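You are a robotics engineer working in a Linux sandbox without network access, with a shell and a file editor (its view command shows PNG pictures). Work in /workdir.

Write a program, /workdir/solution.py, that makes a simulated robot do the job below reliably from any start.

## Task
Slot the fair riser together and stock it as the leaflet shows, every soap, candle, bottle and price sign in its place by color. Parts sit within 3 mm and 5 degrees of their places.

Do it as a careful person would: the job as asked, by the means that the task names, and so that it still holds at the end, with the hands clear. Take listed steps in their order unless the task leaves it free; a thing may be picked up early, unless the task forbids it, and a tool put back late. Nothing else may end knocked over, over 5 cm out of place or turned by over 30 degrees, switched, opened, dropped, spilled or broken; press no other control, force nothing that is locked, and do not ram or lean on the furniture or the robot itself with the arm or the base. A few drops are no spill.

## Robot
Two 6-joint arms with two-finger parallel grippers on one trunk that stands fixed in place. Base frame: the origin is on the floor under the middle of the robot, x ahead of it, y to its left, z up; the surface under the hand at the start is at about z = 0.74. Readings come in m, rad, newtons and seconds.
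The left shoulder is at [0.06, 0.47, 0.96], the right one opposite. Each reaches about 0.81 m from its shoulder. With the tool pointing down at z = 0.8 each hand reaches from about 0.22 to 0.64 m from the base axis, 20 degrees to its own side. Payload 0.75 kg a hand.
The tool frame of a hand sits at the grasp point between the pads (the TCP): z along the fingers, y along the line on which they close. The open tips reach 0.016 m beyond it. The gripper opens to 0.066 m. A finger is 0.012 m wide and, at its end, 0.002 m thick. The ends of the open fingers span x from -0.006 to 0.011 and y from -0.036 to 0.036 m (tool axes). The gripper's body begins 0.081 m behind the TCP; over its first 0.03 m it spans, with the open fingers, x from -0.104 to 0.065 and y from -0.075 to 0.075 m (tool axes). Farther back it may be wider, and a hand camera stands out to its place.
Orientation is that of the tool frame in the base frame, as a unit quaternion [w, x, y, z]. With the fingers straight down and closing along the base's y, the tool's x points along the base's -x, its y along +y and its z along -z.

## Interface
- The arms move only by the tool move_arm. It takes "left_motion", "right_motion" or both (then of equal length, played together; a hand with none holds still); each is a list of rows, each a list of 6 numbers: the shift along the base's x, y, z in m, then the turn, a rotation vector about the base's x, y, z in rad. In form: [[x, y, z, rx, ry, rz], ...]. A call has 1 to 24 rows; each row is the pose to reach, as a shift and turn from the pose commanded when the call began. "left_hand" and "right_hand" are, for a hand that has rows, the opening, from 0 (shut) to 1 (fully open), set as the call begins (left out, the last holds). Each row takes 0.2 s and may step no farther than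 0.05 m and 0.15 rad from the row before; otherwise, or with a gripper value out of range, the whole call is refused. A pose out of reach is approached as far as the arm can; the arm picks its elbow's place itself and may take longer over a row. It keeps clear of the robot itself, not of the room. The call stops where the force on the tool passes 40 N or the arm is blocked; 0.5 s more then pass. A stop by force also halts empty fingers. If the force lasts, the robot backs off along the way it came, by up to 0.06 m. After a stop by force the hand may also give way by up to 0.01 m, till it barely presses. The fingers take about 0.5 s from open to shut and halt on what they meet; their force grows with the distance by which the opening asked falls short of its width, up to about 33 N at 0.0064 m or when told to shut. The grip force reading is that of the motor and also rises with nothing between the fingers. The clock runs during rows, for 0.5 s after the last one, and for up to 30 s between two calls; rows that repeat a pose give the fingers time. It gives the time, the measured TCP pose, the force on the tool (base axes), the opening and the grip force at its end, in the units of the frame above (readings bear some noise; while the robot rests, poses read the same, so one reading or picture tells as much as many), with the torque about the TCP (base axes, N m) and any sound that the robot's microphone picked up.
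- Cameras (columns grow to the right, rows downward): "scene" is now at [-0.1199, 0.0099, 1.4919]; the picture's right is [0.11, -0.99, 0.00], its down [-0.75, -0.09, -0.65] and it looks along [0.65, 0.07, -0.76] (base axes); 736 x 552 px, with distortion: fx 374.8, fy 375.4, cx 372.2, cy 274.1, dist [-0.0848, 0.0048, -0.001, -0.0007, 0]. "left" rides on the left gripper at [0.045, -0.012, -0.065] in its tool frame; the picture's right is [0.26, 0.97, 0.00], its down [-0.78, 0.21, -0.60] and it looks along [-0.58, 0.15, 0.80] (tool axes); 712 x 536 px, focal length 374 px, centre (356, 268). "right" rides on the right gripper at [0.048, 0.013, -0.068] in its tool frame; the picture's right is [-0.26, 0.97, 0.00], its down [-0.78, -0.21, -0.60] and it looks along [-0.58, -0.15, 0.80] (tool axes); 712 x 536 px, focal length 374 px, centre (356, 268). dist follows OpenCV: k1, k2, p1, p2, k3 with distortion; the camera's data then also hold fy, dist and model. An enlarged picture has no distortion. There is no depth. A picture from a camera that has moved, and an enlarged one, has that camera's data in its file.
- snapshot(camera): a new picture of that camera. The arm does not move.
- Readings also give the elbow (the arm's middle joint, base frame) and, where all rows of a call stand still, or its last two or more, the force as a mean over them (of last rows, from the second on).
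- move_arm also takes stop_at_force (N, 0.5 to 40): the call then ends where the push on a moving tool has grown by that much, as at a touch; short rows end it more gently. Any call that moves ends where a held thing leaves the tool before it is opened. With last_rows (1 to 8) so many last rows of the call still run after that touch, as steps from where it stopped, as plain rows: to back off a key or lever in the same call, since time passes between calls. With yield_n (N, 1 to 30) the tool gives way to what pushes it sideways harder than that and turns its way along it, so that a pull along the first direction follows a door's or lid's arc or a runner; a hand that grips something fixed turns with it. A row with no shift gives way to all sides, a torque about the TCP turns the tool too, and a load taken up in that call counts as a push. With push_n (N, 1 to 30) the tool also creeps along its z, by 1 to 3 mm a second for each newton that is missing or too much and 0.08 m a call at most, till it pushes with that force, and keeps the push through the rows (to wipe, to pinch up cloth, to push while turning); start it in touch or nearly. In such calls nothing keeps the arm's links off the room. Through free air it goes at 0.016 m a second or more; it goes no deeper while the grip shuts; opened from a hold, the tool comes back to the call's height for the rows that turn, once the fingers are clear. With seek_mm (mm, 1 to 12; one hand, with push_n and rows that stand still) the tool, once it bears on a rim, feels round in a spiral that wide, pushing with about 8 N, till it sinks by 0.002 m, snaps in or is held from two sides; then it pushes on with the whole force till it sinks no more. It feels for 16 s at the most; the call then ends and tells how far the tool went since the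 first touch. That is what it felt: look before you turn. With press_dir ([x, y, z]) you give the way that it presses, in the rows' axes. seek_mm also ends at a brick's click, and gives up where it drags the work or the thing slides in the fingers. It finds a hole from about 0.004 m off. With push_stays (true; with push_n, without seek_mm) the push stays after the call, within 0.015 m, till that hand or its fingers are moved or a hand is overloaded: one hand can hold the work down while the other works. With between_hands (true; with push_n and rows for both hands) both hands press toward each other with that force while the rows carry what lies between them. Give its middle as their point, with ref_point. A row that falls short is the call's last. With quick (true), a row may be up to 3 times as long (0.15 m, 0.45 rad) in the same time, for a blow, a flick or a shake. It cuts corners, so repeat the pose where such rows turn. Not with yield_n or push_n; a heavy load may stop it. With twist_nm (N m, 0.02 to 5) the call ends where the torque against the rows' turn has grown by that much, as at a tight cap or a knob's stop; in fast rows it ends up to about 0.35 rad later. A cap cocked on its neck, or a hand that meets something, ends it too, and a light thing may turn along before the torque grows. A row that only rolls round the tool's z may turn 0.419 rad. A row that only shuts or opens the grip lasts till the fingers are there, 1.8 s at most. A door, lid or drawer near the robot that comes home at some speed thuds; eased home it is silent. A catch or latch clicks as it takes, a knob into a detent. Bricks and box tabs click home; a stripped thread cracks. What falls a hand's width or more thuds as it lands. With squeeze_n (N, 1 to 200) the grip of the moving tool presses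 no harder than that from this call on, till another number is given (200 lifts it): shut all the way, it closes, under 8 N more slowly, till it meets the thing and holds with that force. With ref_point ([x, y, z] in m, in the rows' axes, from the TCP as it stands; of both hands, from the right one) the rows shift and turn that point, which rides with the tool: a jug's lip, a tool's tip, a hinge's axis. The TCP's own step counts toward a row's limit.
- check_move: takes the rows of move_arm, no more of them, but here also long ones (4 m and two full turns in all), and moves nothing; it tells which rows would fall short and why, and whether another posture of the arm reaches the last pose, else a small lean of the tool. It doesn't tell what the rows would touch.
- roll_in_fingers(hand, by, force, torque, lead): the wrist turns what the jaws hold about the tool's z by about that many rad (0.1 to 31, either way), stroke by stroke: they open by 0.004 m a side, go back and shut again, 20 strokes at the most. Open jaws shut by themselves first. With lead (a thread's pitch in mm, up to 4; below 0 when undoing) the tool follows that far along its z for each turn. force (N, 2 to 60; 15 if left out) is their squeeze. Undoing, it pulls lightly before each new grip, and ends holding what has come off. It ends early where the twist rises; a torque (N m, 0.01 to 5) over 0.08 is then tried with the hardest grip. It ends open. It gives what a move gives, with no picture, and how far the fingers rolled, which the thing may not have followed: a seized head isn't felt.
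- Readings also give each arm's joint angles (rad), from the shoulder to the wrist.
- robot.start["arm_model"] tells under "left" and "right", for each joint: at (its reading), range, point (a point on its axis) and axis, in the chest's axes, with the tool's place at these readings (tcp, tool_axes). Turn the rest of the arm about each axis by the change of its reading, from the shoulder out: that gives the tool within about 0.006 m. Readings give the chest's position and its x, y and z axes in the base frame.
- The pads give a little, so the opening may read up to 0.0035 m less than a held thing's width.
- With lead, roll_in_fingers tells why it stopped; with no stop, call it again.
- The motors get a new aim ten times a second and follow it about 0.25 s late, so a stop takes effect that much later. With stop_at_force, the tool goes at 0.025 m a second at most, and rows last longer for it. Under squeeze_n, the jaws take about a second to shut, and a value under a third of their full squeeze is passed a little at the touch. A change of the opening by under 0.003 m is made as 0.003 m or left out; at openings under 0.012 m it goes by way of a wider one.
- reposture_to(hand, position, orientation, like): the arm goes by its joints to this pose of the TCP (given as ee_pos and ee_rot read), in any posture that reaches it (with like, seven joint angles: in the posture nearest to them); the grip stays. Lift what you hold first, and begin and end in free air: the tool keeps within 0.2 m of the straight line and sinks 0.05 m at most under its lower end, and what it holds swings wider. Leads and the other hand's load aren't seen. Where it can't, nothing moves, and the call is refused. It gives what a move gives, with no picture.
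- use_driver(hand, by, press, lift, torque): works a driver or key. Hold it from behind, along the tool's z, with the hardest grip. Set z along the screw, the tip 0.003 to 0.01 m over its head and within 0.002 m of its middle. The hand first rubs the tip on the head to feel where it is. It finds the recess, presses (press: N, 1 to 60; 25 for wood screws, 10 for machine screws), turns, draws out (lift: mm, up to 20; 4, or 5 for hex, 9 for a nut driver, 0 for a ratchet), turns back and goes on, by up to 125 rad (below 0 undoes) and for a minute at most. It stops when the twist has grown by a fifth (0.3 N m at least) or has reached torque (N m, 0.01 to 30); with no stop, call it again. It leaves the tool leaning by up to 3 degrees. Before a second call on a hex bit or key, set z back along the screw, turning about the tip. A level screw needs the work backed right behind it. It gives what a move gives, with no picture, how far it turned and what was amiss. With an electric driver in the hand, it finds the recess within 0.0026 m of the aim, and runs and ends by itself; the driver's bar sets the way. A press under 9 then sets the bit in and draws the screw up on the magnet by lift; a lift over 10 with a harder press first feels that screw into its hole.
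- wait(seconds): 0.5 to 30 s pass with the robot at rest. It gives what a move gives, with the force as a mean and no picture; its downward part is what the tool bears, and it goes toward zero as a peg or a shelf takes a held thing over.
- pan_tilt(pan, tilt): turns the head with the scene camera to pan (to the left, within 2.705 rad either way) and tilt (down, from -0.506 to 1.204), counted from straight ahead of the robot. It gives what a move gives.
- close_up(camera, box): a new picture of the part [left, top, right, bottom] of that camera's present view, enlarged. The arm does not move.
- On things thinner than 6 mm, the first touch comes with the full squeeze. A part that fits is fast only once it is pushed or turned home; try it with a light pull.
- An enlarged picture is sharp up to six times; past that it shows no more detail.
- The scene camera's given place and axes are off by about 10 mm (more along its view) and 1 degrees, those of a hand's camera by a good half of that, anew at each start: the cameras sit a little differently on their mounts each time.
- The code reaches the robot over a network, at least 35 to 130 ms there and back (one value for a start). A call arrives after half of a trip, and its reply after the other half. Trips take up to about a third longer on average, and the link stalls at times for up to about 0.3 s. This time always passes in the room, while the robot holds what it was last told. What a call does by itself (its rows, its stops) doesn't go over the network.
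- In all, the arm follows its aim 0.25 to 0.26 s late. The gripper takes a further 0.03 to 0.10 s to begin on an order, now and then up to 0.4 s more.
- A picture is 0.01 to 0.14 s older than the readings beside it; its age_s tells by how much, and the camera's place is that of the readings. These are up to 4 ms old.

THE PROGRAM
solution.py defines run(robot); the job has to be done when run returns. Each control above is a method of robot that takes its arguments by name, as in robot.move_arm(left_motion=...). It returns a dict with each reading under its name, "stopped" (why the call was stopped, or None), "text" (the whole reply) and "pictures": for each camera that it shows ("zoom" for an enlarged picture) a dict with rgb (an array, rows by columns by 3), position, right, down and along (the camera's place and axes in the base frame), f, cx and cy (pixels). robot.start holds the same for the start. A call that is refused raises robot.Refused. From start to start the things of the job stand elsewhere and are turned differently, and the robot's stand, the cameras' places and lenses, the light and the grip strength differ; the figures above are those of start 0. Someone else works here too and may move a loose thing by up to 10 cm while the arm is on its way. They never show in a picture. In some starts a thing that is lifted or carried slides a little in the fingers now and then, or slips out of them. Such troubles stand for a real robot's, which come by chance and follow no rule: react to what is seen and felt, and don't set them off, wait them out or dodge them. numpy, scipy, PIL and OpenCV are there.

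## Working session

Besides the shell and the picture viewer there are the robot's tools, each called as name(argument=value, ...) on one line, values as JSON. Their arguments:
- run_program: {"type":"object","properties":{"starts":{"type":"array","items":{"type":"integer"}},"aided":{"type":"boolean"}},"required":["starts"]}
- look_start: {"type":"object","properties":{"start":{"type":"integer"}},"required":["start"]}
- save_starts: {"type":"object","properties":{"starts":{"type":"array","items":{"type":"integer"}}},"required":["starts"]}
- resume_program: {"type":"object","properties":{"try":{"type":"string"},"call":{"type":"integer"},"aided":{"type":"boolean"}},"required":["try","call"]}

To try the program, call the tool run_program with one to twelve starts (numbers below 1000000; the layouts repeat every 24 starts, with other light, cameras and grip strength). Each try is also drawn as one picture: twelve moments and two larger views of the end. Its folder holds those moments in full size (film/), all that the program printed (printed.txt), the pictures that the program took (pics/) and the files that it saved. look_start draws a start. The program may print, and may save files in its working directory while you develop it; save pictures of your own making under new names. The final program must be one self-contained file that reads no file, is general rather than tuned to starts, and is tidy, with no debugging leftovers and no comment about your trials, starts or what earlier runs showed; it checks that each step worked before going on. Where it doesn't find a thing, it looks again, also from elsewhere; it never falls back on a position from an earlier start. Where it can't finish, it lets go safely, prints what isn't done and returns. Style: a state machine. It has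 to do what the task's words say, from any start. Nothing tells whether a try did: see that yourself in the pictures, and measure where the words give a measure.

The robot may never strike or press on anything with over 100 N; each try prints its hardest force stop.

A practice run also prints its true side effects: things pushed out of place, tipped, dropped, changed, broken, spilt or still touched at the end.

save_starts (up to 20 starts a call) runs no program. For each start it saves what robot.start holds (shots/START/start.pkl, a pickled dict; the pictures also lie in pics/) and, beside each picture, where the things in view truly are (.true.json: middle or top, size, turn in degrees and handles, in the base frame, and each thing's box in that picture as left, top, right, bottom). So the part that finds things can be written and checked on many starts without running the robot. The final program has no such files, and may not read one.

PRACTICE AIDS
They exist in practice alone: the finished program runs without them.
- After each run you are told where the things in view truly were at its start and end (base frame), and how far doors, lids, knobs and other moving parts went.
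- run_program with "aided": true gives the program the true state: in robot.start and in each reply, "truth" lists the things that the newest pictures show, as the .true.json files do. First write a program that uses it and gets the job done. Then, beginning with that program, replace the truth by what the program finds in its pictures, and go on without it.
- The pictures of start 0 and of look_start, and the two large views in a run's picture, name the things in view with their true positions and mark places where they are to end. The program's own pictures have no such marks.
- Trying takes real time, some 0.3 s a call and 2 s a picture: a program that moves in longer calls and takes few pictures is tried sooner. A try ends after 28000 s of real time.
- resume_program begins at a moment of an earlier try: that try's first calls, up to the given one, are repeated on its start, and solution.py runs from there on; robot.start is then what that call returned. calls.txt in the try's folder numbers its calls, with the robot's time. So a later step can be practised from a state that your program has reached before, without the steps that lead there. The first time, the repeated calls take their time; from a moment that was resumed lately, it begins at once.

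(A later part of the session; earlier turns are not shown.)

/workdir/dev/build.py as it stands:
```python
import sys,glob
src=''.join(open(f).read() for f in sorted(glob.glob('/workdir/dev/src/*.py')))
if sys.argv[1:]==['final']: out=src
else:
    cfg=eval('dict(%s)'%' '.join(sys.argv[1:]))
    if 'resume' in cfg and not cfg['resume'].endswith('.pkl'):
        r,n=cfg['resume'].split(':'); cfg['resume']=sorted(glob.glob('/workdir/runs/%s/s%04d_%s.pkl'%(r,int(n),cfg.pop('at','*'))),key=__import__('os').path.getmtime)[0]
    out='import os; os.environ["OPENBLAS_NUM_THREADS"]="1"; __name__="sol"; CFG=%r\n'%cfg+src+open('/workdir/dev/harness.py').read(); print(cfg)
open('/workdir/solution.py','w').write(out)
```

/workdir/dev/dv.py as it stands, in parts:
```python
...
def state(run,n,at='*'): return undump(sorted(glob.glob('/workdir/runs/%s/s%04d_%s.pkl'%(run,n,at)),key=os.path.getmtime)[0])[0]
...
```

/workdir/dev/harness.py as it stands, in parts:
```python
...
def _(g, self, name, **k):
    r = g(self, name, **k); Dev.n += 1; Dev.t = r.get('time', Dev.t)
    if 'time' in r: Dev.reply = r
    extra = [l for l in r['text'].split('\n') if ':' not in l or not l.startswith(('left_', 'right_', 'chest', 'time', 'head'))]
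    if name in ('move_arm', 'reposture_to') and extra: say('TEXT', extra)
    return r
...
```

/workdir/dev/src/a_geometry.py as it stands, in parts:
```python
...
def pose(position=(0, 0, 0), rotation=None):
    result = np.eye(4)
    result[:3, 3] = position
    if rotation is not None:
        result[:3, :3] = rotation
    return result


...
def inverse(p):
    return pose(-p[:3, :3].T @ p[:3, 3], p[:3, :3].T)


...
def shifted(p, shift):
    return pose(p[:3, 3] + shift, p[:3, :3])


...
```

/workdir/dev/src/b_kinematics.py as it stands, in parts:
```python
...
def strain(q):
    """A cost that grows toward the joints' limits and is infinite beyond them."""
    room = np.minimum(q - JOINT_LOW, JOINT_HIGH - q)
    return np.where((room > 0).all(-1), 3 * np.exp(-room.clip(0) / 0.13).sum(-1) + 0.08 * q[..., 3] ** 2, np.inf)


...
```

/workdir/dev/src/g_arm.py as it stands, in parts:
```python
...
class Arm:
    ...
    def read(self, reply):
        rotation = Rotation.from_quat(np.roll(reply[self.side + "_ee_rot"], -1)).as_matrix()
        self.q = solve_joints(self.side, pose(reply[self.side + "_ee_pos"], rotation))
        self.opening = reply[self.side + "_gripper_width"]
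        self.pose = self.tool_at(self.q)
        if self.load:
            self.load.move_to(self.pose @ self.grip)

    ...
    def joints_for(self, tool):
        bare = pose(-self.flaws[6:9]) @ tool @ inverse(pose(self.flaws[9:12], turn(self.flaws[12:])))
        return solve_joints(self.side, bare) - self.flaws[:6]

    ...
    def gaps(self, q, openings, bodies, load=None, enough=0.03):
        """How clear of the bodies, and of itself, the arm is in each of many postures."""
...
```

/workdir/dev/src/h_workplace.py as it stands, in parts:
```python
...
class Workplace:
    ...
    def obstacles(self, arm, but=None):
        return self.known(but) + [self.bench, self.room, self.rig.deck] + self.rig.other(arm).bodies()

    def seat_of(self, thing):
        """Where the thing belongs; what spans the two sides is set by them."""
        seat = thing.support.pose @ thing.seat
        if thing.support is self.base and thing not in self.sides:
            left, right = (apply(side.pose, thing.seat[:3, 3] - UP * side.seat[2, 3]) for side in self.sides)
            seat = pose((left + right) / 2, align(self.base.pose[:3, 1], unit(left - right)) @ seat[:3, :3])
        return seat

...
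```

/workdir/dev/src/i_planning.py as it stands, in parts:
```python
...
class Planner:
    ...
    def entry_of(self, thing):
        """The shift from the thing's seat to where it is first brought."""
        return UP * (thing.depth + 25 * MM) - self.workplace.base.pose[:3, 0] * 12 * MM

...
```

View /workdir/runs/014_start0/film.png

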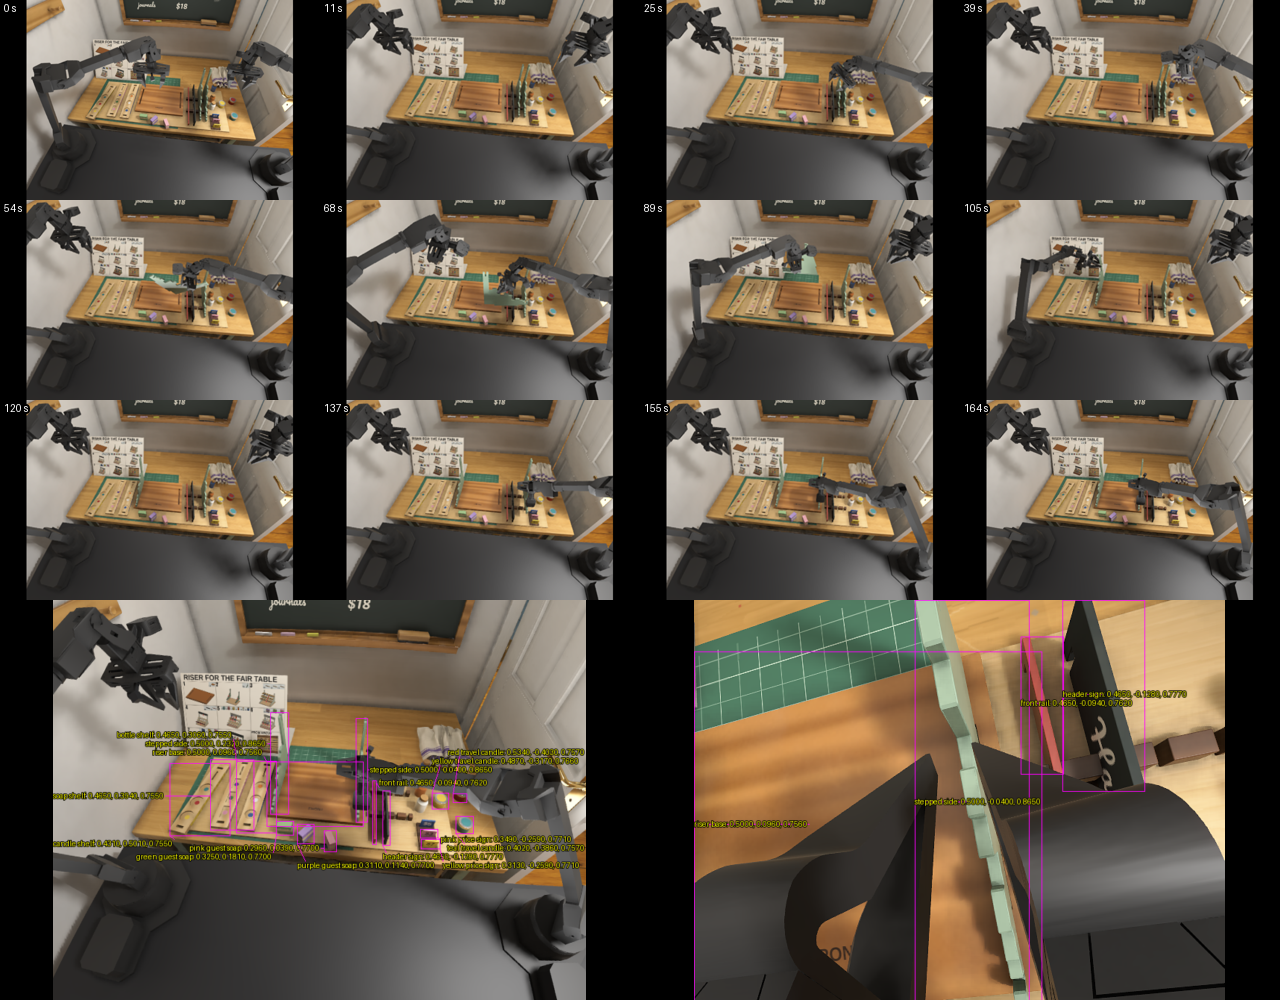

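```bash
cd /workdir; grep -v TEXT runs/014_start0/printed.txt | cut -c1-210
```

```text
[   0     0] SURVEY    cpu 1
[   7     4]   seek ba 0.66 lesi 0.67 risi 0.53 sosh 0.86 cash 0.80 bosh 0.82 he 0.34 ra 0.42 blbo 0.52 whbo 0.59 orbo 0.31 yeca 0.57 reca 0.51 teca 0.60 piso 0.60 grso 0.66 puso 0.65 blsi 0.40 yesi 0.47 pisi 0
[   7     4] CALIBRATE    cpu 5
[   8    11]    move l 2 (0.4 -0.5 1.4 |0.1 -0.5 0.0) F [1.3, -1.5, -3.2] w 66.0 lean [-1. -1. -1. -1. -1. -1.] bias [-4.  2.  1.  4.  3. -3.]
[   9    11]   observe 0.1s l:0.92/315 left(5.2 -8.9 1.6 |-0.2 -0.9 -1.7) base(0.0 0.2 0.2 |-0.1 -0.0 -0.0)
[  10    14]    move l 2 (0.3 -0.6 0.4 |-0.1 0.3 0.1) F [0.9, -0.4, 4.5] w 66.0 lean [ 1.   1.   0.5  1.  -1.   1. ] bias [-2. -1.  1.  0. -1. -3.]
[  11    14]   observe 0.1s l:0.91/390 left(-3.4 -1.6 -0.9 |-0.4 -0.3 -0.0) base(0.3 -0.5 -0.2 |0.1 -0.1 0.1)
[  12    17]    move l 2 (0.5 2.2 -0.1 |-0.1 0.1 -0.2) F [1.3, -1.3, 4.3] w 66.0 lean [-1.  1.  1. -1. -1.  1.] bias [ 2.  1. -2.  0.  3.  2.]
[  13    17]   observe 0.1s l:0.94/505 left(-0.3 1.1 0.3 |0.1 0.2 -0.1) base(0.0 0.1 -0.0 |-0.0 -0.0 -0.0)
[  14    20]    move l 2 (-2.4 -1.1 1.7 |-0.1 -0.2 -0.0) F [1.8, -1.7, -3.6] w 66.0 lean [-1. -1. -1.  1.  1. -1.] bias [-3.  7. -3.  2.  1. -2.]
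[  15    22]    move r 2 (0.8 -0.8 2.2 |-0.0 -0.1 0.1) F [-0.9, 0.5, -4.0] w 66.0 lean [-1. -1. -1. -1. -1. -1.] bias [ 3. -2.  8. -0. -4.  5.]
[  16    22]   observe 0.2s r:0.84/255 right(-4.4 -6.4 -0.2 |2.0 -0.4 -0.7) base(-0.1 0.0 0.0 |-0.0 0.0 -0.0)
[  17    25]    move r 2 (-2.5 0.6 -2.2 |0.2 0.2 -0.2) F [1.6, 1.0, 4.2] w 66.0 lean [ 1.  1.  1.  1. -1.  1.] bias [ 1.  0. -2. -4.  2.  2.]
[  18    25]   observe 0.1s r:0.86/617 right(-2.8 -3.5 -1.3 |-0.1 0.3 -0.4) base(-0.1 0.2 -0.0 |-0.0 -0.0 -0.1)
[  19    30]    move r 4 (0.9 -0.9 0.3 |-0.1 0.2 -0.2) F [-6.5, -1.1, 0.5] w 66.0 lean [-1.  1. -1.  1.  1. -1.] bias [ 2. -3.  5. -3. -3. -2.]
[  20    30]   observe 0.1s r:0.79/100 right(-1.6 0.6 -0.2 |0.1 -0.0 0.1)
[  21    33]    move r 2 (-2.4 -1.8 0.0 |-0.5 -0.1 0.1) F [7.9, 5.2, 6.0] w 66.0 lean [ 1. -1.  1. -1.  1.  1.] bias [-3.  3.  0.  4. -7. -2.]
[  21    33] CHOOSE    cpu 7
[  21    33] PLAN left side   cpu 7
[  21    33]   pick right cost 10.2 at [ 45.   0. 100.] z [ 0.5   0.   -0.87] y [ 0. -1.  0.] 0.1s
[  21    33] APPROACH left side right at [ 45.   0. 100.] z [ 0.5   0.   -0.87] y [ 0. -1.  0.] cpu 7
[  24    42]    move r 2 (0.8 0.8 -1.8 |0.1 -0.0 0.3) F [1.1, 0.2, 4.8] w 22.2 lean [ 1.  1.  1. -1. -1. -1.] bias [-1. -1.  0.  3.  0.  1.]
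[  25    42]   observe 0.1s r:0.81/484 key 0.83/173 left side(0.2 -0.1 0.1 |-0.0 -0.1 -0.1) right(0.8 -1.1 0.4 |-0.2 0.2 -0.3) base(-0.2 0.0 -0.0 |0.0 0.0 -0.0)
[  25    42] GRASP left side right  cpu 7
[  26    44]    move r 3 (1.3 -0.2 1.5 |0.3 -0.1 -0.2) F [-8.0, -8.3, 1.8] w 22.2 lean [-1.  1. -1. -1. -1.  1.] bias [1. 1. 2. 0. 1. 1.]
[  27    46]    move r 3 (1.2 0.8 -0.1 |0.2 -0.1 -0.3) F [-8.9, -7.9, 1.6] w 22.2 lean [-1.  1. -1. -1. -1.  1.] bias [ 1. -2.  7.  0.  1. -3.]
[  29    49]    move r 4 (-1.7 -1.6 -2.1 |-0.3 0.3 0.1) F [1.9, 0.1, -7.6] w 7.6 lean [-1. -1. -1.  1.  1. -1.] bias [ 1. -2.  7.  0.  1. -3.]
[  29    49] ROUTE left side right  cpu 7
[  29    49] HAND_OVER left side right  cpu 7
[  32    62]    move r 6 (-1.3 -1.6 -2.6 |-0.6 0.3 0.6) F [-12.2, -10.5, -2.5] w 7.6 lean [-1.  1. -1. -1.  1.  1.] bias [ 1. -6.  8.  4. -9.  1.]
[  32    62] APPROACH left side left at [111.   0. 150.] z [ 0.   -0.87 -0.5 ] y [-1.  0.  0.] cpu 8
[  35    72]    move l 4 (0.7 -0.2 -3.4 |0.5 0.1 -0.3) F [0.0, -3.1, 4.6] w 42.0 lean [ 1.  1.  1. -1. -1. -1.] bias [-2.  2. -5.  2.  5.  2.]
[  36    72]   observe 0.1s l:0.87/402 key 0.80/139 left side(0.8 1.0 0.1 |0.1 -0.3 -0.1) left(0.3 -0.3 0.3 |-0.0 0.1 0.1) right(0.4 0.0 0.1 |0.0 -0.0 -0.0) base(0.1 -0.0 0.0 |0.0 -0.0 0.0)
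[  36    72] GRASP left side left  cpu 8
[  37    74]    move l 3 (1.4 -0.0 1.2 |-0.4 -0.0 0.1) F [-4.4, 10.7, -0.8] w 42.0 lean [-1.  1. -1. -1. -1.  1.] bias [ 1.  4. -3.  2.  7.  1.]
[  38    75]    move l 3 (0.1 -0.9 0.1 |0.2 -0.3 -0.0) F [-4.2, 10.3, 1.2] w 42.0 lean [-1.  1. -1. -1. -1.  1.] bias [-0.  0.  0.  5.  4.  1.]
[  41    80]    move r 5 (-0.8 0.4 2.7 |0.4 -0.3 -0.0) F [0.6, 1.0, -6.1] w 15.6 lean [-1. -1. -1. -1.  1.  1.] bias [ 1. -6.  8.  4. -9.  1.]
[  42    84]    move r 2 (-1.2 -0.8 -0.7 |0.1 0.1 -0.3) F [5.8, 5.5, 6.9] w 15.6 lean [-1. -1.  1. -1.  1. -1.] bias [ 1. -2.  3.  3. -8. -4.]
[  42    84] ROUTE left side left  cpu 8
[  42    84] BRING left side left  cpu 8
[  45    98]    move l 6 (-0.3 2.2 -3.2 |0.1 0.1 -0.1) F [-2.6, 0.8, 1.7] w 27.2 lean [-1.  1.  1. -1. -1.  1.] bias [ 3. -2. -3.  7.  3.  7.]
[  47    98]   observe 0.2s S:0.90/823 key 0.85/160 l:0.86/273 key 0.85/96 left side(-1.2 -0.9 -2.4 |0.3 0.0 0.1) left(-1.2 -1.0 -2.4 |0.3 0.3 0.1) base(0.1 0.0 -0.1 |-0.0 0.0 0.0)
[  47    98]      to seat (-13.7 1.9 30.7 |0.4 0.1 -0.0) misfit 13.82 spread [0.64 0.26 0.57]
[  47    98] ALIGN left side left  cpu 9
[  48   101]    move l 4 (-0.5 -2.0 0.4 |-0.5 -0.0 -0.0) F [3.5, -0.5, 2.5] w 27.2 lean [-1.  1.  1.  1. -1. -1.] bias [ 1. -2. -6. -1.  4. 11.]
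[  49   103]    move l 4 (-0.0 -0.5 1.1 |-0.1 -0.1 0.1) F [2.4, -0.1, 3.5] w 27.2 lean [-1.  1.  1.  1. -1. -1.] bias [ 0.  0. -9. -3.  6. 12.]
[  50   105]    move l 4 (-0.1 -0.4 -0.2 |-0.0 -0.0 -0.2) F [2.0, -1.3, 1.9] w 27.2 lean [-1.  1.  1.  1. -1. -1.] bias [ 0. -2. -5. -3.  3. 13.]
[  52   105]   observe 0.1s S:0.89/809 key 0.84/161 l:0.86/273 key 0.83/95 left side(-0.3 -0.1 0.2 |0.0 0.1 0.0) left(-0.1 -0.1 -0.1 |0.0 0.1 0.0) base(0.0 0.0 -0.0 |-0.0 -0.0 0.0)
[  52   105]      to seat (-0.4 -0.2 15.0 |-0.0 0.1 -0.2) misfit 0.72 spread [0.62 0.26 0.52]
[  53   107]    move l 4 (0.6 -0.1 0.1 |0.2 0.3 0.1) F [2.0, -0.2, 2.5] w 27.2 lean [-1.  1.  1.  1. -1. -1.] bias [-0. -4.  0. -0.  2.  5.]
[  55   107]   observe 0.1s S:0.90/810 key 0.84/158 l:0.86/274 key 0.84/97 left side(0.0 -0.2 -0.0 |-0.1 -0.0 -0.1) left(-0.0 -0.2 -0.0 |-0.0 0.0 -0.0)
[  55   107]      to seat (-0.0 -0.2 15.6 |0.1 0.3 0.1) misfit 0.33 spread [0.6  0.25 0.48]
[  55   107] INSERT left side left  cpu 9
[  56   110]    move l 2 (-0.2 -0.2 -0.3 |0.1 0.2 0.1) F [3.0, 0.3, 2.1] w 27.2 lean [-1.  1.  1.  1. -1. -1.] bias [-0. -4.  0. -0.  2.  5.]
[  57   111]    move l 2 (0.5 -0.3 1.1 |-0.0 0.2 -0.0) F [1.5, 0.2, 2.6] w 27.2 lean [-1.  1.  1.  1. -1. -1.] bias [-0. -4.  0. -0.  2.  5.]
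[  59   111]   observe 0.2s S:0.89/784 key 0.83/145 l:0.86/264 key 0.87/91 left side(0.1 0.2 -0.1 |0.0 0.0 0.0) left(0.1 0.3 -0.1 |0.0 0.0 0.0)
[  59   111]      to seat (0.0 -0.1 1.4 |-0.0 0.2 0.0) misfit 0.22 spread [0.68 0.3  0.52]
[  59   111] RELEASE left side left  cpu 10
[  61   115]    move l 5 (-0.6 1.0 2.9 |0.1 -0.1 -0.0) F [1.6, -0.6, -6.3] w 35.2 lean [-1. -1. -1. -1.  1.  1.] bias [-0. -4.  0. -0.  2.  5.]
[  61   115] CHOOSE left side left  cpu 10
[  61   115] PLAN right side left  cpu 10
[  61   115]   pick right cost 1.4 at [45.  0. 80.] z [ 0.71  0.   -0.71] y [ 0. -1.  0.] 0.0s
[  62   120]    move l 2 (-3.6 0.4 0.2 |-0.0 0.2 0.4) F [5.2, -0.6, 4.0] w 35.2 lean [ 1. -1.  1. -1.  1. -1.] bias [-3.  4. -5.  2. -2. -3.]
[  62   120] APPROACH right side right at [45.  0. 80.] z [ 0.71  0.   -0.71] y [ 0. -1.  0.] cpu 10
[  65   130]    move r 4 (-1.1 3.6 1.2 |0.4 0.1 0.8) F [-5.5, -6.0, 2.8] w 21.6 lean [ 1.  1. -1. -1. -1.  1.] bias [-2.  1.  3.  2.  1.  1.]
[  66   130]   observe 0.1s r:0.82/362 key 0.83/181 right side(0.7 -0.0 -0.8 |0.1 -0.3 -0.0) right(0.1 -0.1 -0.2 |-0.0 0.0 -0.0)
[  66   130] GRASP right side right  cpu 10
[  67   132]    move r 3 (0.4 -0.5 -0.2 |0.0 0.1 -0.1) F [-6.5, -5.2, 3.5] w 21.6 lean [-1.  1. -1. -1. -1.  1.] bias [ 0.  0.  4. -2.  2.  4.]
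[  68   134]    move r 3 (0.1 0.1 -0.9 |-0.0 0.2 0.0) F [-6.9, -6.5, 4.0] w 21.6 lean [-1.  1. -1. -1. -1.  1.] bias [ 1. -1.  6. -9.  3. 11.]
[  70   137]    move r 4 (-0.9 -2.2 -1.8 |-0.3 -0.1 -0.3) F [0.3, 0.5, -8.2] w 7.6 lean [-1. -1. -1.  1.  1. -1.] bias [ 1. -1.  6. -9.  3. 11.]
[  70   137] ROUTE right side right  cpu 10
[  70   137] BRING right side right  cpu 10
[  71   142]    move r 6 (-2.4 0.4 -3.3 |-0.3 -0.2 0.0) F [0.6, 1.2, 3.1] w 7.6 lean [ 1.  1.  1. -1. -1.  1.] bias [-4. -3. -1.  1.  4. -1.]
[  73   142]   observe 0.1s S:0.78/279 key 0.71/67 r:0.85/261 key 0.87/130 right side(1.1 -0.0 0.3 |0.2 -0.3 0.1) right(0.2 -0.0 -0.6 |-0.1 0.0 0.2)
[  73   142]      to seat (-13.1 0.1 32.8 |-0.1 -0.5 0.1) misfit 13.13 spread [0.67 0.26 0.5 ]
[  73   142] ALIGN right side right  cpu 10
[  74   144]    move r 4 (1.8 -3.9 -1.3 |-0.4 0.1 -0.6) F [1.8, 2.8, 3.3] w 7.6 lean [-1.  1.  1. -1. -1.  1.] bias [-4. -5. -1.  2. -2. -2.]
[  75   146]    move r 4 (1.0 -1.4 -0.5 |0.3 0.2 -0.1) F [0.2, -0.5, 3.1] w 7.6 lean [ 1.  1.  1. -1. -1.  1.] bias [-0. -3. -5. -1.  3. -1.]
[  76   148]    move r 4 (-0.3 -0.4 -0.1 |0.0 0.0 -0.1) F [1.4, 1.4, 2.7] w 7.6 lean [ 1.  1.  1. -1. -1.  1.] bias [-0. -2. -7. -1.  3. -3.]
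[  78   148]   observe 0.1s S:0.78/270 key 0.67/69 r:0.84/261 key 0.87/130 right side(-0.0 -0.1 -0.0 |-0.1 0.0 -0.0) right(-0.0 0.0 -0.0 |-0.0 -0.0 0.0)
[  78   148]      to seat (-0.5 -0.4 14.9 |-0.0 0.0 -0.0) misfit 0.70 spread [0.53 0.25 0.42]
[  79   151]    move r 4 (-0.4 0.0 -0.3 |-0.2 -0.1 0.3) F [0.4, 0.5, 2.4] w 7.6 lean [ 0.7  1.   1.  -1.  -1.   1. ] bias [ -0.  -1. -11.   3.   6.  -3.]
[  80   153]    move r 4 (0.6 0.7 0.4 |-0.1 -0.1 -0.2) F [-0.2, 2.0, 2.5] w 7.6 lean [-0.1  1.   1.  -1.  -1.   1. ] bias [-0. -5. -3.  3. -0. -2.]
[  81   155]    move r 4 (0.5 0.2 -0.1 |0.1 0.1 0.0) F [0.4, 1.8, 3.6] w 7.6 lean [-1.  1.  1. -1. -1.  1.] bias [-0. -6.  0. -1. -1.  2.]
[  83   155]   observe 0.1s S:0.78/270 key 0.70/67 r:0.85/262 key 0.87/131 right side(0.2 -0.1 0.0 |0.0 -0.1 -0.1) right(0.1 -0.2 -0.0 |0.0 -0.0 -0.0)
[  83   155]      to seat (0.4 0.1 15.0 |0.1 0.1 -0.1) misfit 0.49 spread [0.48 0.24 0.39]
[  83   155] INSERT right side right  cpu 11
[  84   157]    move r 2 (0.1 -0.2 0.7 |0.2 -0.0 0.1) F [1.1, 4.0, 3.1] w 7.6 lean [ 0.2  1.   1.  -1.  -1.   1. ] bias [-0. -6.  0. -1. -1.  2.]
[  85   159]    move r 3 (0.9 0.5 1.8 |0.1 -0.1 0.3) F [-10.1, -14.8, 3.1] w 7.6 lean [ 1.  1. -1. -1. -1.  1.] bias [-0. -6.  0. -1. -1.  2.]
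[  87   159]   observe 0.2s S:0.78/246 key 0.69/69 r:0.83/240 key 0.86/129 right side(-0.2 -0.3 0.1 |-0.3 0.0 -0.1) right(-0.1 0.0 -0.1 |-0.0 -0.0 0.0) base(0.2 -0.0 -0.0 |-0.0 -0.0 -0.0)
[  87   159]      to seat (0.8 0.2 1.8 |-0.2 -0.1 0.2) misfit 1.02 spread [0.63 0.24 0.44]
[  87   159] RELEASE right side right  cpu 11
[  89   164]    move r 5 (0.3 0.7 3.9 |-0.1 -0.3 0.0) F [10.5, 15.4, -4.2] w 15.6 lean [ 1.  -1.   1.  -0.1  1.   1. ] bias [-0. -6.  0. -1. -1.  2.]
[  89   164] CHOOSE right side right  cpu 11
[  89   164] END cpu 11
```

```bash
cd /workdir/dev; python - <<'E'
s=open('harness.py').read()
s=s.replace("if ':' not in l or not l.startswith(('left_', 'right_', 'chest', 'time', 'head'))]","if ':' not in l or not l.startswith(('left_', 'right_', 'chest', 'time', 'head', 'left joints allow', 'right joints allow'))]")
open('harness.py','w').write(s)
E
python build.py "moves=1, fits=1"
```

```text
{'moves': 1, 'fits': 1}
```

run_program(starts=[0,1,3])

```text
start 0: the program ran to its end; ended at 287 s after 174 calls; force stops 0; side effects: riser shelf1 is still touched; picture: runs/015_start0/film.png
truly, at the start (base frame, m): riser base middle [0.5, 0.096, 0.756], turned -90.0 degrees; stepped side middle [0.468, -0.164, 0.861], turned 0.0 degrees; stepped side middle [0.468, -0.201, 0.861], turned 0.0 degrees; front rail middle [0.465, -0.094, 0.762], turned 0.0 degrees; header sign middle [0.465, -0.128, 0.777], turned 0.0 degrees; soap shelf middle [0.465, 0.394, 0.755], turned 0.0 degrees; pink guest soap middle [0.296, 0.039, 0.77], turned 25.0 degrees; green guest soap middle [0.325, 0.181, 0.77], turned -90.0 degrees; purple guest soap middle [0.311, 0.114, 0.77], turned 144.0 degrees; pink price sign middle [0.349, -0.259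, 0.771], turned -90.0 degrees; candle shelf middle [0.431, 0.501, 0.755], turned -9.0 degrees; yellow travel candle middle [0.487, -0.317, 0.766], turned -90.0 degrees; red travel candle middle [0.534, -0.403, 0.757], turned 14.0 degrees; teal travel candle middle [0.402, -0.386, 0.757], turned 162.0 degrees; yellow price sign middle [0.313, -0.259, 0.771], turned -90.0 degrees; bottle shelf middle [0.465, 0.306, 0.755], turned 0.0 degrees
truly, at the end (base frame, m): riser base middle [0.499, 0.096, 0.756], turned -90.0 degrees; stepped side middle [0.5, 0.232, 0.865], turned 0.0 degrees; stepped side middle [0.5, -0.04, 0.865], turned 0.0 degrees; front rail middle [0.465, -0.094, 0.762], turned 0.0 degrees; header sign middle [0.465, -0.128, 0.777], turned 0.0 degrees; soap shelf middle [0.465, 0.394, 0.784], turned 0.0 degrees; pink guest soap middle [0.296, 0.039, 0.77], turned 25.0 degrees; green guest soap middle [0.325, 0.181, 0.77], turned -90.0 degrees; purple guest soap middle [0.311, 0.114, 0.77], turned 144.0 degrees; pink price sign middle [0.349, -0.259, 0.771], turned -90.0 degrees; candle shelf middle [0.431, 0.501, 0.755], turned -9.0 degrees; yellow travel candle middle [0.487, -0.317, 0.766], turned -90.0 degrees; red travel candle middle [0.534, -0.403, 0.757], turned 14.0 degrees; teal travel candle middle [0.402, -0.386, 0.757], turned 162.0 degrees; yellow price sign middle [0.313, -0.259, 0.771], turned -90.0 degrees; bottle shelf middle [0.465, 0.306, 0.755], turned 0.0 degrees
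59]    move r 4 (0.3 0.2 1.5 |-0.0 0.1 0.1) F [1.4, 2.0, 3.0] w 7.6 lean [-0.4  1.   1.  -1.  -1.   1. ] bias [ 0. -2. -5.  1.  3. -1.]
[ 159   259]   observe 0.1s S:0.78/262 key 0.71/69 r:0.83/258 key 0.85/127 right side(0.1 0.1 -0.3 |0.0 -0.1 -0.1) right(-0.1 -0.0 -0.3 |-0.0 0.0 -0.0)
[ 159   259]      to seat (0.2 0.2 16.2 |0.0 0.0 0.0) misfit 0.31 spread [0.5  0.25 0.4 ]
[ 159   259] INSERT right side right  cpu 16
[ 160   261]    move r 2 (0.6 0.2 0.7 |0.0 -0.1 -0.0) F [0.5, 1.7, 3.7] w 7.6 lean [ 0.  1.  1. -1. -1.  1.] bias [ 0. -2. -5.  1.  3. -1.]
[ 161   263]    move r 3 (0.5 -0.4 0.9 |-0.0 -0.2 -0.2) F [-3.8, -4.6, 4.9] w 7.6 lean [ 0.6  1.   1.  -1.  -1.   1. ] bias [ 0. -2. -5.  1.  3. -1.]
[ 163   263]   observe 0.1s S:0.79/230 key 0.69/74 r:0.81/249 key 0.84/128 right side(0.0 -0.1 0.2 |-0.0 0.0 0.0) right(0.0 -0.0 0.1 |-0.0 -0.0 0.0)
[ 163   263]      to seat (0.6 -0.3 1.0 |-0.1 -0.1 -0.2) misfit 0.97 spread [0.69 0.25 0.49]
[ 163   263] RELEASE right side right  cpu 16
[ 165   268]    move r 5 (0.4 -0.6 1.9 |0.2 0.1 -0.3) F [7.1, 10.8, -5.6] w 15.6 lean [ 1. -1.  1.  1.  1.  1.] bias [ 0. -2. -5.  1.  3. -1.]
[ 165   268] CHOOSE right side right  cpu 16
[ 165   268] PLAN soap shelf right  cpu 16
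[ 165   268]   pick left cost 2.9 at [ 0.  0. 10.] z [ 0.  0. -1.] y [0. 1. 0.] 0.0s
[ 167   276]    move r 4 (-1.3 -1.1 1.5 |0.0 0.2 -0.1) F [7.0, 5.6, 8.3] w 15.6 lean [-1. -1.  1.  1.  1.  1.] bias [ 1. -1. -1. -1. -4. -2.]
[ 167   276] APPROACH soap shelf left at [ 0.  0. 10.] z [ 0.  0. -1.] y [0. 1. 0.] cpu 16
[ 169   281]    move l 2 (-0.7 0.1 -1.2 |0.1 -0.2 0.0) F [-5.4, 0.3, 1.7] w 66.0 lean [-1.  1.  1. -1. -1. -1.] bias [-0.  1. -8.  1.  5.  4.]
[ 170   281]   observe 0.1s l:0.94/641 key 0.95/267 soap shelf(0.1 -0.0 0.0 |-0.0 -0.0 0.0) left(-0.5 0.2 0.4 |0.0 0.1 -0.1)
[ 170   281] GRASP soap shelf left  cpu 16
[ 171   283]    move l 3 (1.2 -0.3 1.5 |-0.2 0.1 0.3) F [2.2, 0.3, 5.3] w 66.0 lean [-1.   1.   1.   0.8 -1.  -0.7] bias [-0.  1. -3.  1. -1.  4.]
[ 172   284]    move l 3 (0.4 0.4 0.5 |-0.1 -0.2 0.3) F [3.8, -0.4, 4.2] w 66.0 lean [ 0.8  1.   1.  -1.  -1.   0. ] bias [-0.  3. -4. -1.  1.  4.]
[ 174   287]    move l 3 (-0.1 -0.6 -1.3 |-0.0 0.2 0.1) F [-0.3, -0.1, -8.5] w 57.6 lean [ 0.8 -1.  -1.  -0.6  1.  -0.6] bias [-0.  3. -4. -1.  1.  4.]
[ 174   287] ROUTE soap shelf left  cpu 16
[ 174   287] BRING soap shelf left  cpu 16
bring: no free path for the left arm
[ 174   287] RECOVER soap shelf left  cpu 17
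[ 174   287] END cpu 17

start 1: the program ran to its end; ended at 90 s after 44 calls; force stops 0; side effects: riser side1 is still touched; picture: runs/015_start1/film.png
truly, at the start (base frame, m): riser base middle [0.55, 0.146, 0.756], turned -90.0 degrees; stepped side middle [0.518, -0.114, 0.861], turned 0.0 degrees; stepped side middle [0.518, -0.151, 0.861], turned 0.0 degrees; front rail middle [0.515, -0.044, 0.762], turned 0.0 degrees; header sign middle [0.515, -0.078, 0.777], turned 0.0 degrees; soap shelf middle [0.515, 0.444, 0.755], turned 0.0 degrees; pink guest soap middle [0.375, 0.061, 0.77], turned -90.0 degrees; green guest soap middle [0.375, 0.231, 0.77], turned -90.0 degrees; purple guest soap middle [0.351, 0.15, 0.77], turned -134.0 degrees; pink price sign middle [0.399, -0.209, 0.771], turned -90.0 degrees; candle shelf middle [0.548, 0.61, 0.753], turned -16.0 degrees; yellow travel candle middle [0.57, -0.33, 0.757], turned 0.0 degrees; red travel candle middle [0.651, -0.347, 0.757], turned 79.0 degrees; teal travel candle middle [0.451, -0.348, 0.757], turned 4.0 degrees; yellow price sign middle [0.363, -0.209, 0.771], turned -90.0 degrees; bottle shelf middle [0.515, 0.356, 0.755], turned 0.0 degrees
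truly, at the end (base frame, m): riser base middle [0.55, 0.146, 0.756], turned -90.0 degrees; stepped side middle [0.486, 0.11, 1.004], turned 164.0 degrees; stepped side middle [0.518, -0.151, 0.861], turned 0.0 degrees; front rail middle [0.515, -0.044, 0.762], turned 0.0 degrees; header sign middle [0.515, -0.078, 0.777], turned 0.0 degrees; soap shelf middle [0.515, 0.444, 0.755], turned 0.0 degrees; pink guest soap middle [0.375, 0.061, 0.77], turned -90.0 degrees; green guest soap middle [0.375, 0.231, 0.77], turned -90.0 degrees; purple guest soap middle [0.351, 0.15, 0.77], turned -134.0 degrees; pink price sign middle [0.399, -0.209, 0.771], turned -90.0 degrees; candle shelf middle [0.548, 0.61, 0.753], turned -16.0 degrees; yellow travel candle middle [0.57, -0.33, 0.757], turned 0.0 degrees; red travel candle middle [0.651, -0.347, 0.757], turned 79.0 degrees; teal travel candle middle [0.451, -0.348, 0.757], turned 4.0 degrees; yellow price sign middle [0.363, -0.209, 0.771], turned -90.0 degrees; bottle shelf middle [0.515, 0.356, 0.755], turned 0.0 degrees
0.] z [ 0.5   0.   -0.87] y [ 0. -1.  0.] cpu 7
[  24    42]    move r 2 (0.3 1.7 -0.4 |-0.1 -0.1 0.1) F [-11.1, -8.7, 1.7] w 21.9 lean [ 1.  1. -1. -1. -1. -1.] bias [-2. -1.  3.  3. -2. -1.]
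[  25    42]   observe 0.1s r:0.79/483 key 0.80/177 left side(-0.0 -0.1 -0.5 |-0.1 0.0 -0.0) right(1.7 0.6 1.2 |-0.2 -0.1 -0.2) base(-0.2 -0.0 -0.0 |0.0 0.0 0.0)
[  25    42] GRASP left side right  cpu 7
[  26    44]    move r 3 (1.5 -1.1 0.4 |0.2 -0.0 -0.1) F [-10.7, -8.8, 1.0] w 21.9 lean [-1.  1. -1. -1. -1. -1.] bias [ 2. -1.  4.  0.  1.  1.]
[  27    45]    move r 3 (-0.4 0.4 0.3 |0.2 0.1 -0.1) F [-10.5, -9.6, 1.9] w 21.9 lean [-1.  1. -1. -1. -1. -1.] bias [ 2. -0.  3. -3.  1.  1.]
[  29    48]    move r 4 (-0.8 -1.3 -3.1 |-0.4 0.1 -0.3) F [1.8, 2.8, -8.0] w 7.6 lean [-1. -1. -1.  1.  1. -1.] bias [ 2. -0.  3. -3.  1.  1.]
[  29    48] ROUTE left side right  cpu 7
[  29    48] HAND_OVER left side right  cpu 7
[  32    61]    move r 6 (-0.8 0.1 -3.1 |-0.2 0.3 -0.5) F [8.9, 7.9, -4.3] w 7.6 lean [-1. -1.  1.  1. -1.  1.] bias [ 0. -2. -2. -2.  7. -6.]
[  32    61] APPROACH left side left at [111.   0. 150.] z [ 0.   -0.87 -0.5 ] y [1. 0. 0.] cpu 8
[  34    67]    move l 4 (-0.9 0.2 -4.7 |0.7 0.6 -0.3) F [-1.3, 3.2, 2.6] w 42.1 lean [ 1.  1.  1. -1. -1.  1.] bias [-5. -2.  1. -3. -4.  4.]
[  35    67]   observe 0.1s l:0.79/189 key 0.81/156 left side(2.1 1.7 0.0 |0.1 -0.7 0.8) left(-0.8 -1.2 0.4 |-0.1 -0.0 -0.3) right(0.1 0.2 0.2 |0.0 -0.0 0.0)
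[  35    67] GRASP left side left  cpu 8
[  36    68]    move l 3 (3.5 1.2 2.1 |-0.4 -0.2 0.2) F [-4.8, 13.6, 0.0] w 42.1 lean [-1.  1. -1. -1. -1. -1.] bias [ 1. -1.  2.  0. -0.  2.]
[  37    70]    move l 2 (0.3 0.1 0.8 |-0.2 -0.2 0.1) F [-5.9, 13.5, -0.6] w 42.1 lean [-1.  1. -1. -1. -1. -1.] bias [ 1. -0.  1.  4. -0. -4.]
[  40    74]    move r 5 (0.1 -0.2 2.7 |-0.2 -0.3 0.6) F [1.8, 1.1, -5.9] w 15.4 lean [-1. -1. -1. -1.  1.  1.] bias [ 0. -2. -2. -2.  7. -6.]
[  41    79]    move r 2 (-1.5 -1.5 2.5 |-0.2 -0.3 0.1) F [1.9, 0.7, -4.0] w 15.4 lean [ 1. -1. -1. -1.  1. -1.] bias [-2.  2.  2.  3.  1. -5.]
[  41    79] ROUTE left side left  cpu 8
[  41    79] HAND_OVER left side left  cpu 8
[  43    88]    move l 6 (1.4 1.7 -3.0 |0.4 -0.2 0.7) F [0.7, 1.0, 1.9] w 27.3 lean [-1.  1.  1.  1. -1. -1.] bias [ 3. -1. -5.  1.  8.  4.]
[  43    88] APPROACH left side right at [20.  0. 62.] z [0. 0. 1.] y [ 0. -1.  0.] cpu 9
approach: no free path for the right arm
[  44    90] RECOVER left side right  cpu 9
[  44    90] END cpu 9

start 3: the program ran to its end; ended at 47 s after 29 calls; force stops 0; side effects: riser side2 is still touched; picture: runs/015_start3/film.png
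truly, at the start (base frame, m): riser base middle [0.499, 0.196, 0.756], turned -90.0 degrees; stepped side middle [0.468, -0.064, 0.861], turned 0.0 degrees; stepped side middle [0.468, -0.101, 0.861], turned 0.0 degrees; front rail middle [0.465, 0.006, 0.762], turned 0.0 degrees; header sign middle [0.465, -0.028, 0.777], turned 0.0 degrees; soap shelf middle [0.465, 0.494, 0.755], turned 0.0 degrees; pink guest soap middle [0.325, 0.111, 0.77], turned -90.0 degrees; green guest soap middle [0.311, 0.305, 0.77], turned 44.0 degrees; purple guest soap middle [0.305, 0.245, 0.77], turned 92.0 degrees; pink price sign middle [0.349, -0.159, 0.771], turned -90.0 degrees; candle shelf middle [0.465, 0.582, 0.755], turned 0.0 degrees; yellow travel candle middle [0.487, -0.217, 0.766], turned -90.0 degrees; red travel candle middle [0.549, -0.289, 0.757], turned -88.0 degrees; teal travel candle middle [0.408, -0.261, 0.762], turned 137.0 degrees; yellow price sign middle [0.313, -0.159, 0.771], turned -90.0 degrees; bottle shelf middle [0.465, 0.406, 0.755], turned 0.0 degrees
truly, at the end (base frame, m): riser base middle [0.5, 0.196, 0.756], turned -90.0 degrees; stepped side middle [0.468, -0.064, 0.861], turned 0.0 degrees; stepped side middle [0.467, -0.101, 0.906], turned 0.0 degrees; front rail middle [0.465, 0.006, 0.762], turned 0.0 degrees; header sign middle [0.465, -0.028, 0.777], turned 0.0 degrees; soap shelf middle [0.465, 0.494, 0.755], turned 0.0 degrees; pink guest soap middle [0.325, 0.111, 0.77], turned -90.0 degrees; green guest soap middle [0.311, 0.305, 0.77], turned 44.0 degrees; purple guest soap middle [0.305, 0.245, 0.77], turned 92.0 degrees; pink price sign middle [0.349, -0.159, 0.771], turned -90.0 degrees; candle shelf middle [0.465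, 0.582, 0.755], turned 0.0 degrees; yellow travel candle middle [0.487, -0.217, 0.766], turned -90.0 degrees; red travel candle middle [0.549, -0.289, 0.757], turned -88.0 degrees; teal travel candle middle [0.408, -0.261, 0.762], turned 137.0 degrees; yellow price sign middle [0.313, -0.159, 0.771], turned -90.0 degrees; bottle shelf middle [0.465, 0.406, 0.755], turned 0.0 degrees
 -0.2) base(-0.1 -0.0 0.1 |0.0 -0.0 0.1)
[  12    18]    move l 2 (-2.9 0.7 -2.3 |0.5 0.7 0.3) F [-5.4, 0.4, 1.8] w 66.0 lean [-1.  1.  1. -1. -1.  1.] bias [-3. -0. -8.  2. -1. -4.]
[  13    18]   observe 0.1s l:0.89/536 left(0.8 0.9 1.3 |0.3 -0.1 0.1)
[  14    21]    move l 2 (0.4 1.3 5.4 |-0.2 -0.5 -0.0) F [0.9, -0.6, -5.4] w 66.0 lean [-1. -1. -1.  1.  1. -1.] bias [ 2.  0.  5. -1. -7.  1.]
[  15    23]    move r 2 (1.2 0.2 3.1 |0.4 -0.7 -0.3) F [2.9, 2.6, 2.5] w 66.0 lean [-1. -1. -1. -1. -1. -1.] bias [-0.  1.  5.  3.  4. -5.]
[  16    23]   observe 0.1s r:0.77/182 right(5.7 -4.3 -4.8 |-1.1 1.1 -1.0) base(0.0 0.1 0.0 |-0.0 -0.0 0.0)
[  17    26]    move r 2 (2.6 -0.5 -0.7 |0.1 0.2 0.1) F [-4.6, -5.5, 2.0] w 66.0 lean [ 1.  1. -1.  1. -1. -1.] bias [ 4. -5. 13. -2. -1.  2.]
[  18    26]   observe 0.1s r:0.72/666 right(1.1 5.7 3.3 |-0.3 0.4 0.4) base(0.1 -0.1 0.0 |0.0 -0.0 0.0)
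[  19    29]    move r 2 (-1.9 -0.4 1.1 |-0.3 0.1 -0.2) F [2.4, 1.7, -5.1] w 66.0 lean [-1. -1. -1. -1.  1. -1.] bias [ 2. -2. 12.  1. -7. -4.]
[  20    29]   observe 0.1s r:0.71/350 right(-1.2 -0.6 0.0 |0.2 0.3 -0.0)
[  21    32]    move r 2 (-1.8 2.1 -4.8 |0.0 0.4 0.7) F [8.1, 6.0, 7.7] w 66.0 lean [ 1. -1.  1.  1.  1.  1.] bias [-2.  1. -4. -4.  2. -0.]
[  21    32] CHOOSE    cpu 7
[  21    32] PLAN left side   cpu 7
[  21    32]   pick right cost 10.2 at [ 45.   0. 100.] z [ 0.5   0.   -0.87] y [ 0. -1.  0.] 0.1s
[  21    32] APPROACH left side right at [ 45.   0. 100.] z [ 0.5   0.   -0.87] y [ 0. -1.  0.] cpu 8
[  24    41]    move r 2 (1.0 -2.5 -1.8 |-0.2 -0.0 0.2) F [0.0, -0.4, 3.5] w 21.6 lean [ 1.  1.  1. -1. -1. -1.] bias [  2.   2. -11.  -2.   8.   3.]
[  25    41]   observe 0.1s r:0.72/528 key 0.72/176 left side(-0.3 -0.1 -0.4 |0.0 -0.0 0.0) right(-0.9 1.3 0.8 |0.2 -0.1 0.1) base(0.1 0.1 0.0 |-0.0 -0.0 -0.0)
[  25    41] GRASP left side right  cpu 8
[  26    43]    move r 3 (1.6 1.5 3.2 |0.0 -0.4 -0.4) F [-9.2, -8.6, 1.8] w 21.6 lean [-1.  1. -1. -1. -1.  1.] bias [ 0.  0. -1.  3.  0. -5.]
[  27    44]    move r 3 (0.3 1.8 -0.2 |0.1 -0.1 0.3) F [-9.2, -8.2, 2.6] w 21.6 lean [-1.  1. -1. -1. -1. -1.] bias [-1. -2.  2.  3.  2. -2.]
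[  29    47]    move r 4 (-1.2 -1.9 -0.7 |0.0 0.5 -0.3) F [0.9, 0.9, -8.1] w 7.6 lean [-1. -1. -1.  1.  1. -1.] bias [-1. -2.  2.  3.  2. -2.]
[  29    47] ROUTE left side right  cpu 8
[  29    47] HAND_OVER left side right  cpu 8
hand_over: no free path for the right arm
[  29    47] RECOVER left side right  cpu 10
[  29    47] END cpu 10
```

```bash
cd /workdir; grep -v "TEXT\|   move" runs/015_start0/printed.txt | cut -c1-200 | sed -n 9,60p
```

```text
[  13    19]   seek orbo 0.23 LY
[  16    24]   observe 0.2s r:0.84/253 right(1.0 3.7 0.1 |1.9 -0.3 -0.5) base(0.1 -0.2 -0.1 |0.0 -0.0 0.0)
[  16    24]   seek orbo 0.46
[  18    28]   observe 0.1s r:0.87/608 right(-2.1 -2.5 -0.5 |-0.0 0.1 -0.4) base(0.0 -0.1 -0.0 |0.0 -0.0 0.0)
[  21    34]   observe 0.1s r:0.78/564 right(-1.3 0.9 -0.8 |0.2 0.1 0.1) base(-0.0 0.0 0.1 |0.1 -0.0 0.0)
[  22    39] CHOOSE    cpu 8
[  22    39] PLAN left side   cpu 8
[  22    39]   pick right cost 10.2 at [ 45.   0. 100.] z [ 0.5   0.   -0.87] y [ 0. -1.  0.] 0.1s
[  22    39] APPROACH left side right at [ 45.   0. 100.] z [ 0.5   0.   -0.87] y [ 0. -1.  0.] cpu 8
[  26    49]   observe 0.1s r:0.82/474 key 0.84/172 left side(0.0 -0.1 -0.5 |-0.1 -0.1 -0.1) right(0.8 0.2 0.7 |-0.1 0.1 -0.1)
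[  26    49] GRASP left side right  cpu 9
[  30    55] ROUTE left side right  cpu 9
[  30    55] HAND_OVER left side right  cpu 9
[  33    68] APPROACH left side left at [111.   0. 150.] z [ 0.   -0.87 -0.5 ] y [-1.  0.  0.] cpu 9
[  37    78]   observe 0.1s l:0.85/376 key 0.82/143 left side(-0.1 2.1 0.8 |0.1 0.1 -0.2) left(1.0 -0.7 1.3 |-0.1 -0.1 -0.2) right(0.0 0.1 0.1 |0.0 -0.0 -0.0) base(0.1 0.0 0.0 |0.0 -0.0 0.0)
[  37    78] GRASP left side left  cpu 10
[  43    91] ROUTE left side left  cpu 10
[  43    91] BRING left side left  cpu 10
[  48   106]   observe 0.2s S:0.90/796 key 0.84/155 l:0.84/304 key 0.80/117 left side(-0.5 -5.5 -5.9 |-2.2 0.3 0.9) left(0.2 1.6 -3.0 |0.1 0.1 0.6) base(0.0 0.0 -0.0 |-0.0 -0.0 -0.0)
[  48   106]      to seat (-13.7 -6.4 29.5 |-2.7 0.4 0.9) misfit 16.08 spread [0.69 0.29 0.55]
[  48   106] ALIGN left side left  cpu 11
[  53   114]   observe 0.1s S:0.89/814 key 0.84/161 l:0.86/274 key 0.84/114 left side(-0.4 0.6 -0.0 |0.1 0.1 -0.1) left(-0.1 0.2 -0.2 |0.0 0.1 -0.0) base(0.0 0.0 -0.0 |-0.0 -0.0 -0.0)
[  53   114]      to seat (-1.1 0.2 15.0 |0.1 0.2 -0.2) misfit 1.32 spread [0.62 0.26 0.48]
[  58   120]   observe 0.2s S:0.89/803 key 0.83/161 l:0.87/280 key 0.84/115 left side(0.1 -0.5 0.0 |-0.0 -0.0 0.2) left(0.1 -0.2 0.1 |-0.0 -0.0 0.0)
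[  58   120]      to seat (-1.1 -0.9 14.9 |-0.1 0.3 0.1) misfit 1.59 spread [0.6  0.27 0.46]
[  63   127]   observe 0.2s S:0.89/810 key 0.83/158 l:0.88/276 key 0.85/115 left side(-0.0 0.0 -0.2 |-0.0 0.0 -0.0)
[  63   127]      to seat (1.6 0.3 16.5 |0.1 -0.1 -0.0) misfit 1.66 spread [0.61 0.26 0.44]
[  68   134]   observe 0.1s S:0.89/799 key 0.84/158 l:0.87/280 key 0.84/115 left side(-0.1 0.0 0.0 |0.0 0.0 0.0) left(-0.0 -0.0 0.0 |-0.0 0.0 0.0)
[  68   134]      to seat (-0.2 -0.7 14.6 |-0.2 -0.1 0.2) misfit 1.12 spread [0.61 0.27 0.44]
[  68   134] INSERT left side left  cpu 12
[  72   138]   observe 0.2s S:0.89/794 key 0.81/157 l:0.85/278 key 0.85/106 left side(-0.3 2.3 0.5 |0.7 0.1 -0.3) left(-0.0 -0.2 0.1 |-0.0 0.0 -0.0)
[  72   138]      to seat (1.7 -1.0 11.4 |-0.0 0.3 0.4) misfit 2.49 spread [0.68 0.31 0.48]
[  73   140] ALIGN left side left  cpu 12
[  78   146]   observe 0.1s S:0.89/799 key 0.84/159 l:0.87/278 key 0.85/113 left side(0.1 0.3 -0.2 |0.1 0.0 0.0) left(0.1 0.3 -0.1 |0.0 0.0 0.0) base(-0.0 -0.1 0.0 |-0.0 -0.0 -0.0)
[  78   146]      to seat (-0.8 0.1 13.2 |0.0 0.3 0.3) misfit 1.24 spread [0.61 0.28 0.44]
[  83   152]   observe 0.1s S:0.89/811 key 0.84/160 l:0.86/281 key 0.85/112 left side(-0.1 0.0 0.0 |-0.0 0.0 0.0) left(-0.0 0.1 0.0 |0.0 0.0 0.0)
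[  83   152]      to seat (0.6 0.4 15.2 |0.1 -0.3 -0.1) misfit 0.85 spread [0.6  0.26 0.42]
[  88   159]   observe 0.1s S:0.89/802 key 0.83/159 l:0.87/273 key 0.84/111 left side(-0.2 -0.2 -0.1 |-0.0 0.0 0.0) left(-0.1 -0.0 -0.1 |-0.0 0.0 0.0)
[  88   159]      to seat (0.6 0.3 13.4 |0.1 -0.1 -0.2) misfit 0.86 spread [0.6  0.28 0.42]
[  93   166]   observe 0.1s S:0.89/808 key 0.84/158 l:0.85/284 key 0.85/112 left side(-0.1 0.2 0.0 |-0.0 -0.0 -0.1) left(-0.1 -0.1 0.1 |-0.0 -0.0 -0.1) base(-0.0 -0.0 -0.0 |0.0 0.0 0.0)
[  93   166]      to seat (0.1 -0.2 15.0 |-0.1 0.0 -0.1) misfit 0.44 spread [0.6  0.26 0.42]
[  93   166] INSERT left side left  cpu 13
[  97   169]   observe 0.1s S:0.89/785 key 0.83/145 l:0.85/275 key 0.85/107 left side(0.0 -0.3 0.1 |-0.0 0.0 0.1) left(0.0 -0.1 0.1 |-0.0 0.0 0.0)
[  97   169]      to seat (-0.2 -0.2 1.5 |0.0 0.2 0.2) misfit 0.64 spread [0.68 0.31 0.46]
[  97   169] RELEASE left side left  cpu 13
[  99   173] CHOOSE left side left  cpu 13
[  99   173] PLAN right side left  cpu 13
[  99   173]   pick right cost 1.4 at [45.  0. 80.] z [ 0.71  0.   -0.71] y [ 0. -1.  0.] 0.0s
[ 100   178] APPROACH right side right at [45.  0. 80.] z [ 0.71  0.   -0.71] y [ 0. -1.  0.] cpu 13
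[ 104   188]   observe 0.1s r:0.80/370 key 0.80/186 right side(0.4 -0.0 -0.6 |0.2 -0.2 0.0) right(0.0 -0.3 0.2 |0.0 0.0 -0.1)
[ 104   188] GRASP right side right  cpu 13
[ 108   195] ROUTE right side right  cpu 13
```

```bash
cd /workdir/dev; cat > t1.py <<'E'
exec(open('dv.py').read())
def why(arm,q,bodies,load):
    out=[]
    for b in bodies:
        g=arm.gaps(q[None],arm.opening,[b],load)[0]
        if g<0.03: out.append('%s %.1f'%(b.name,g*1e3))
    return out, arm.gaps(q[None],arm.opening,[],load)[0]
job=state('015_start0',174,'bring'); arm=job.arm; w=job.workplace; th=job.thing
entry = shifted(w.seat_of(th), job.planner.entry_of(th)); goal=arm.joints_for(entry @ inverse(arm.grip))
bodies=w.obstacles(arm,but=th)
print(arm.q,goal,strain(goal)); print(why(arm,arm.q,bodies,th)); print(why(arm,goal,bodies,th))
print(th.pose.round(3), entry.round(3))
job=state('015_start3',29,'hand_over'); arm=job.arm; w=job.workplace; th=job.thing
goal=arm.joints_for(job.goal @ inverse(arm.grip)); bodies=w.obstacles(arm,but=th)
print(arm.q,goal,strain(goal)); print(why(arm,arm.q,bodies,th)); print(why(arm,goal,bodies,th)); print(job.goal.round(2))
E
python t1.py
```

```text
[ 0.19  0.49  1.81 -0.01  0.86  0.22] [ 0.8   0.72  1.18 -0.    1.25 -0.75] 0.10659673403878273
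(['candle shelf 21.7', 'bottle shelf 25.6', 'bench 26.2'], np.float64(0.03))
(['left side 13.1', 'right side 13.1'], np.float64(0.03))
[[ 1.   -0.    0.    0.47]
 [ 0.    1.    0.    0.4 ]
 [-0.   -0.    1.    0.78]
 [ 0.    0.    0.    1.  ]] [[-0.01  1.    0.    0.43]
 [-1.   -0.01  0.    0.1 ]
 [ 0.   -0.    1.    0.83]
 [ 0.    0.    0.    1.  ]]
[ 0.83  0.6   1.32 -0.48  0.88 -2.09] [0.82 0.48 1.35 0.36 0.93 2.41] 0.07351903396938955
(['right side 20.2', 'bench 21.6'], np.float64(0.03))
(['header 28.5'], np.float64(0.03))
[[ 0.17 -0.98  0.07  0.39]
 [ 0.98  0.17  0.05 -0.07]
 [-0.06  0.06  1.    0.84]
 [ 0.    0.    0.    1.  ]]
```

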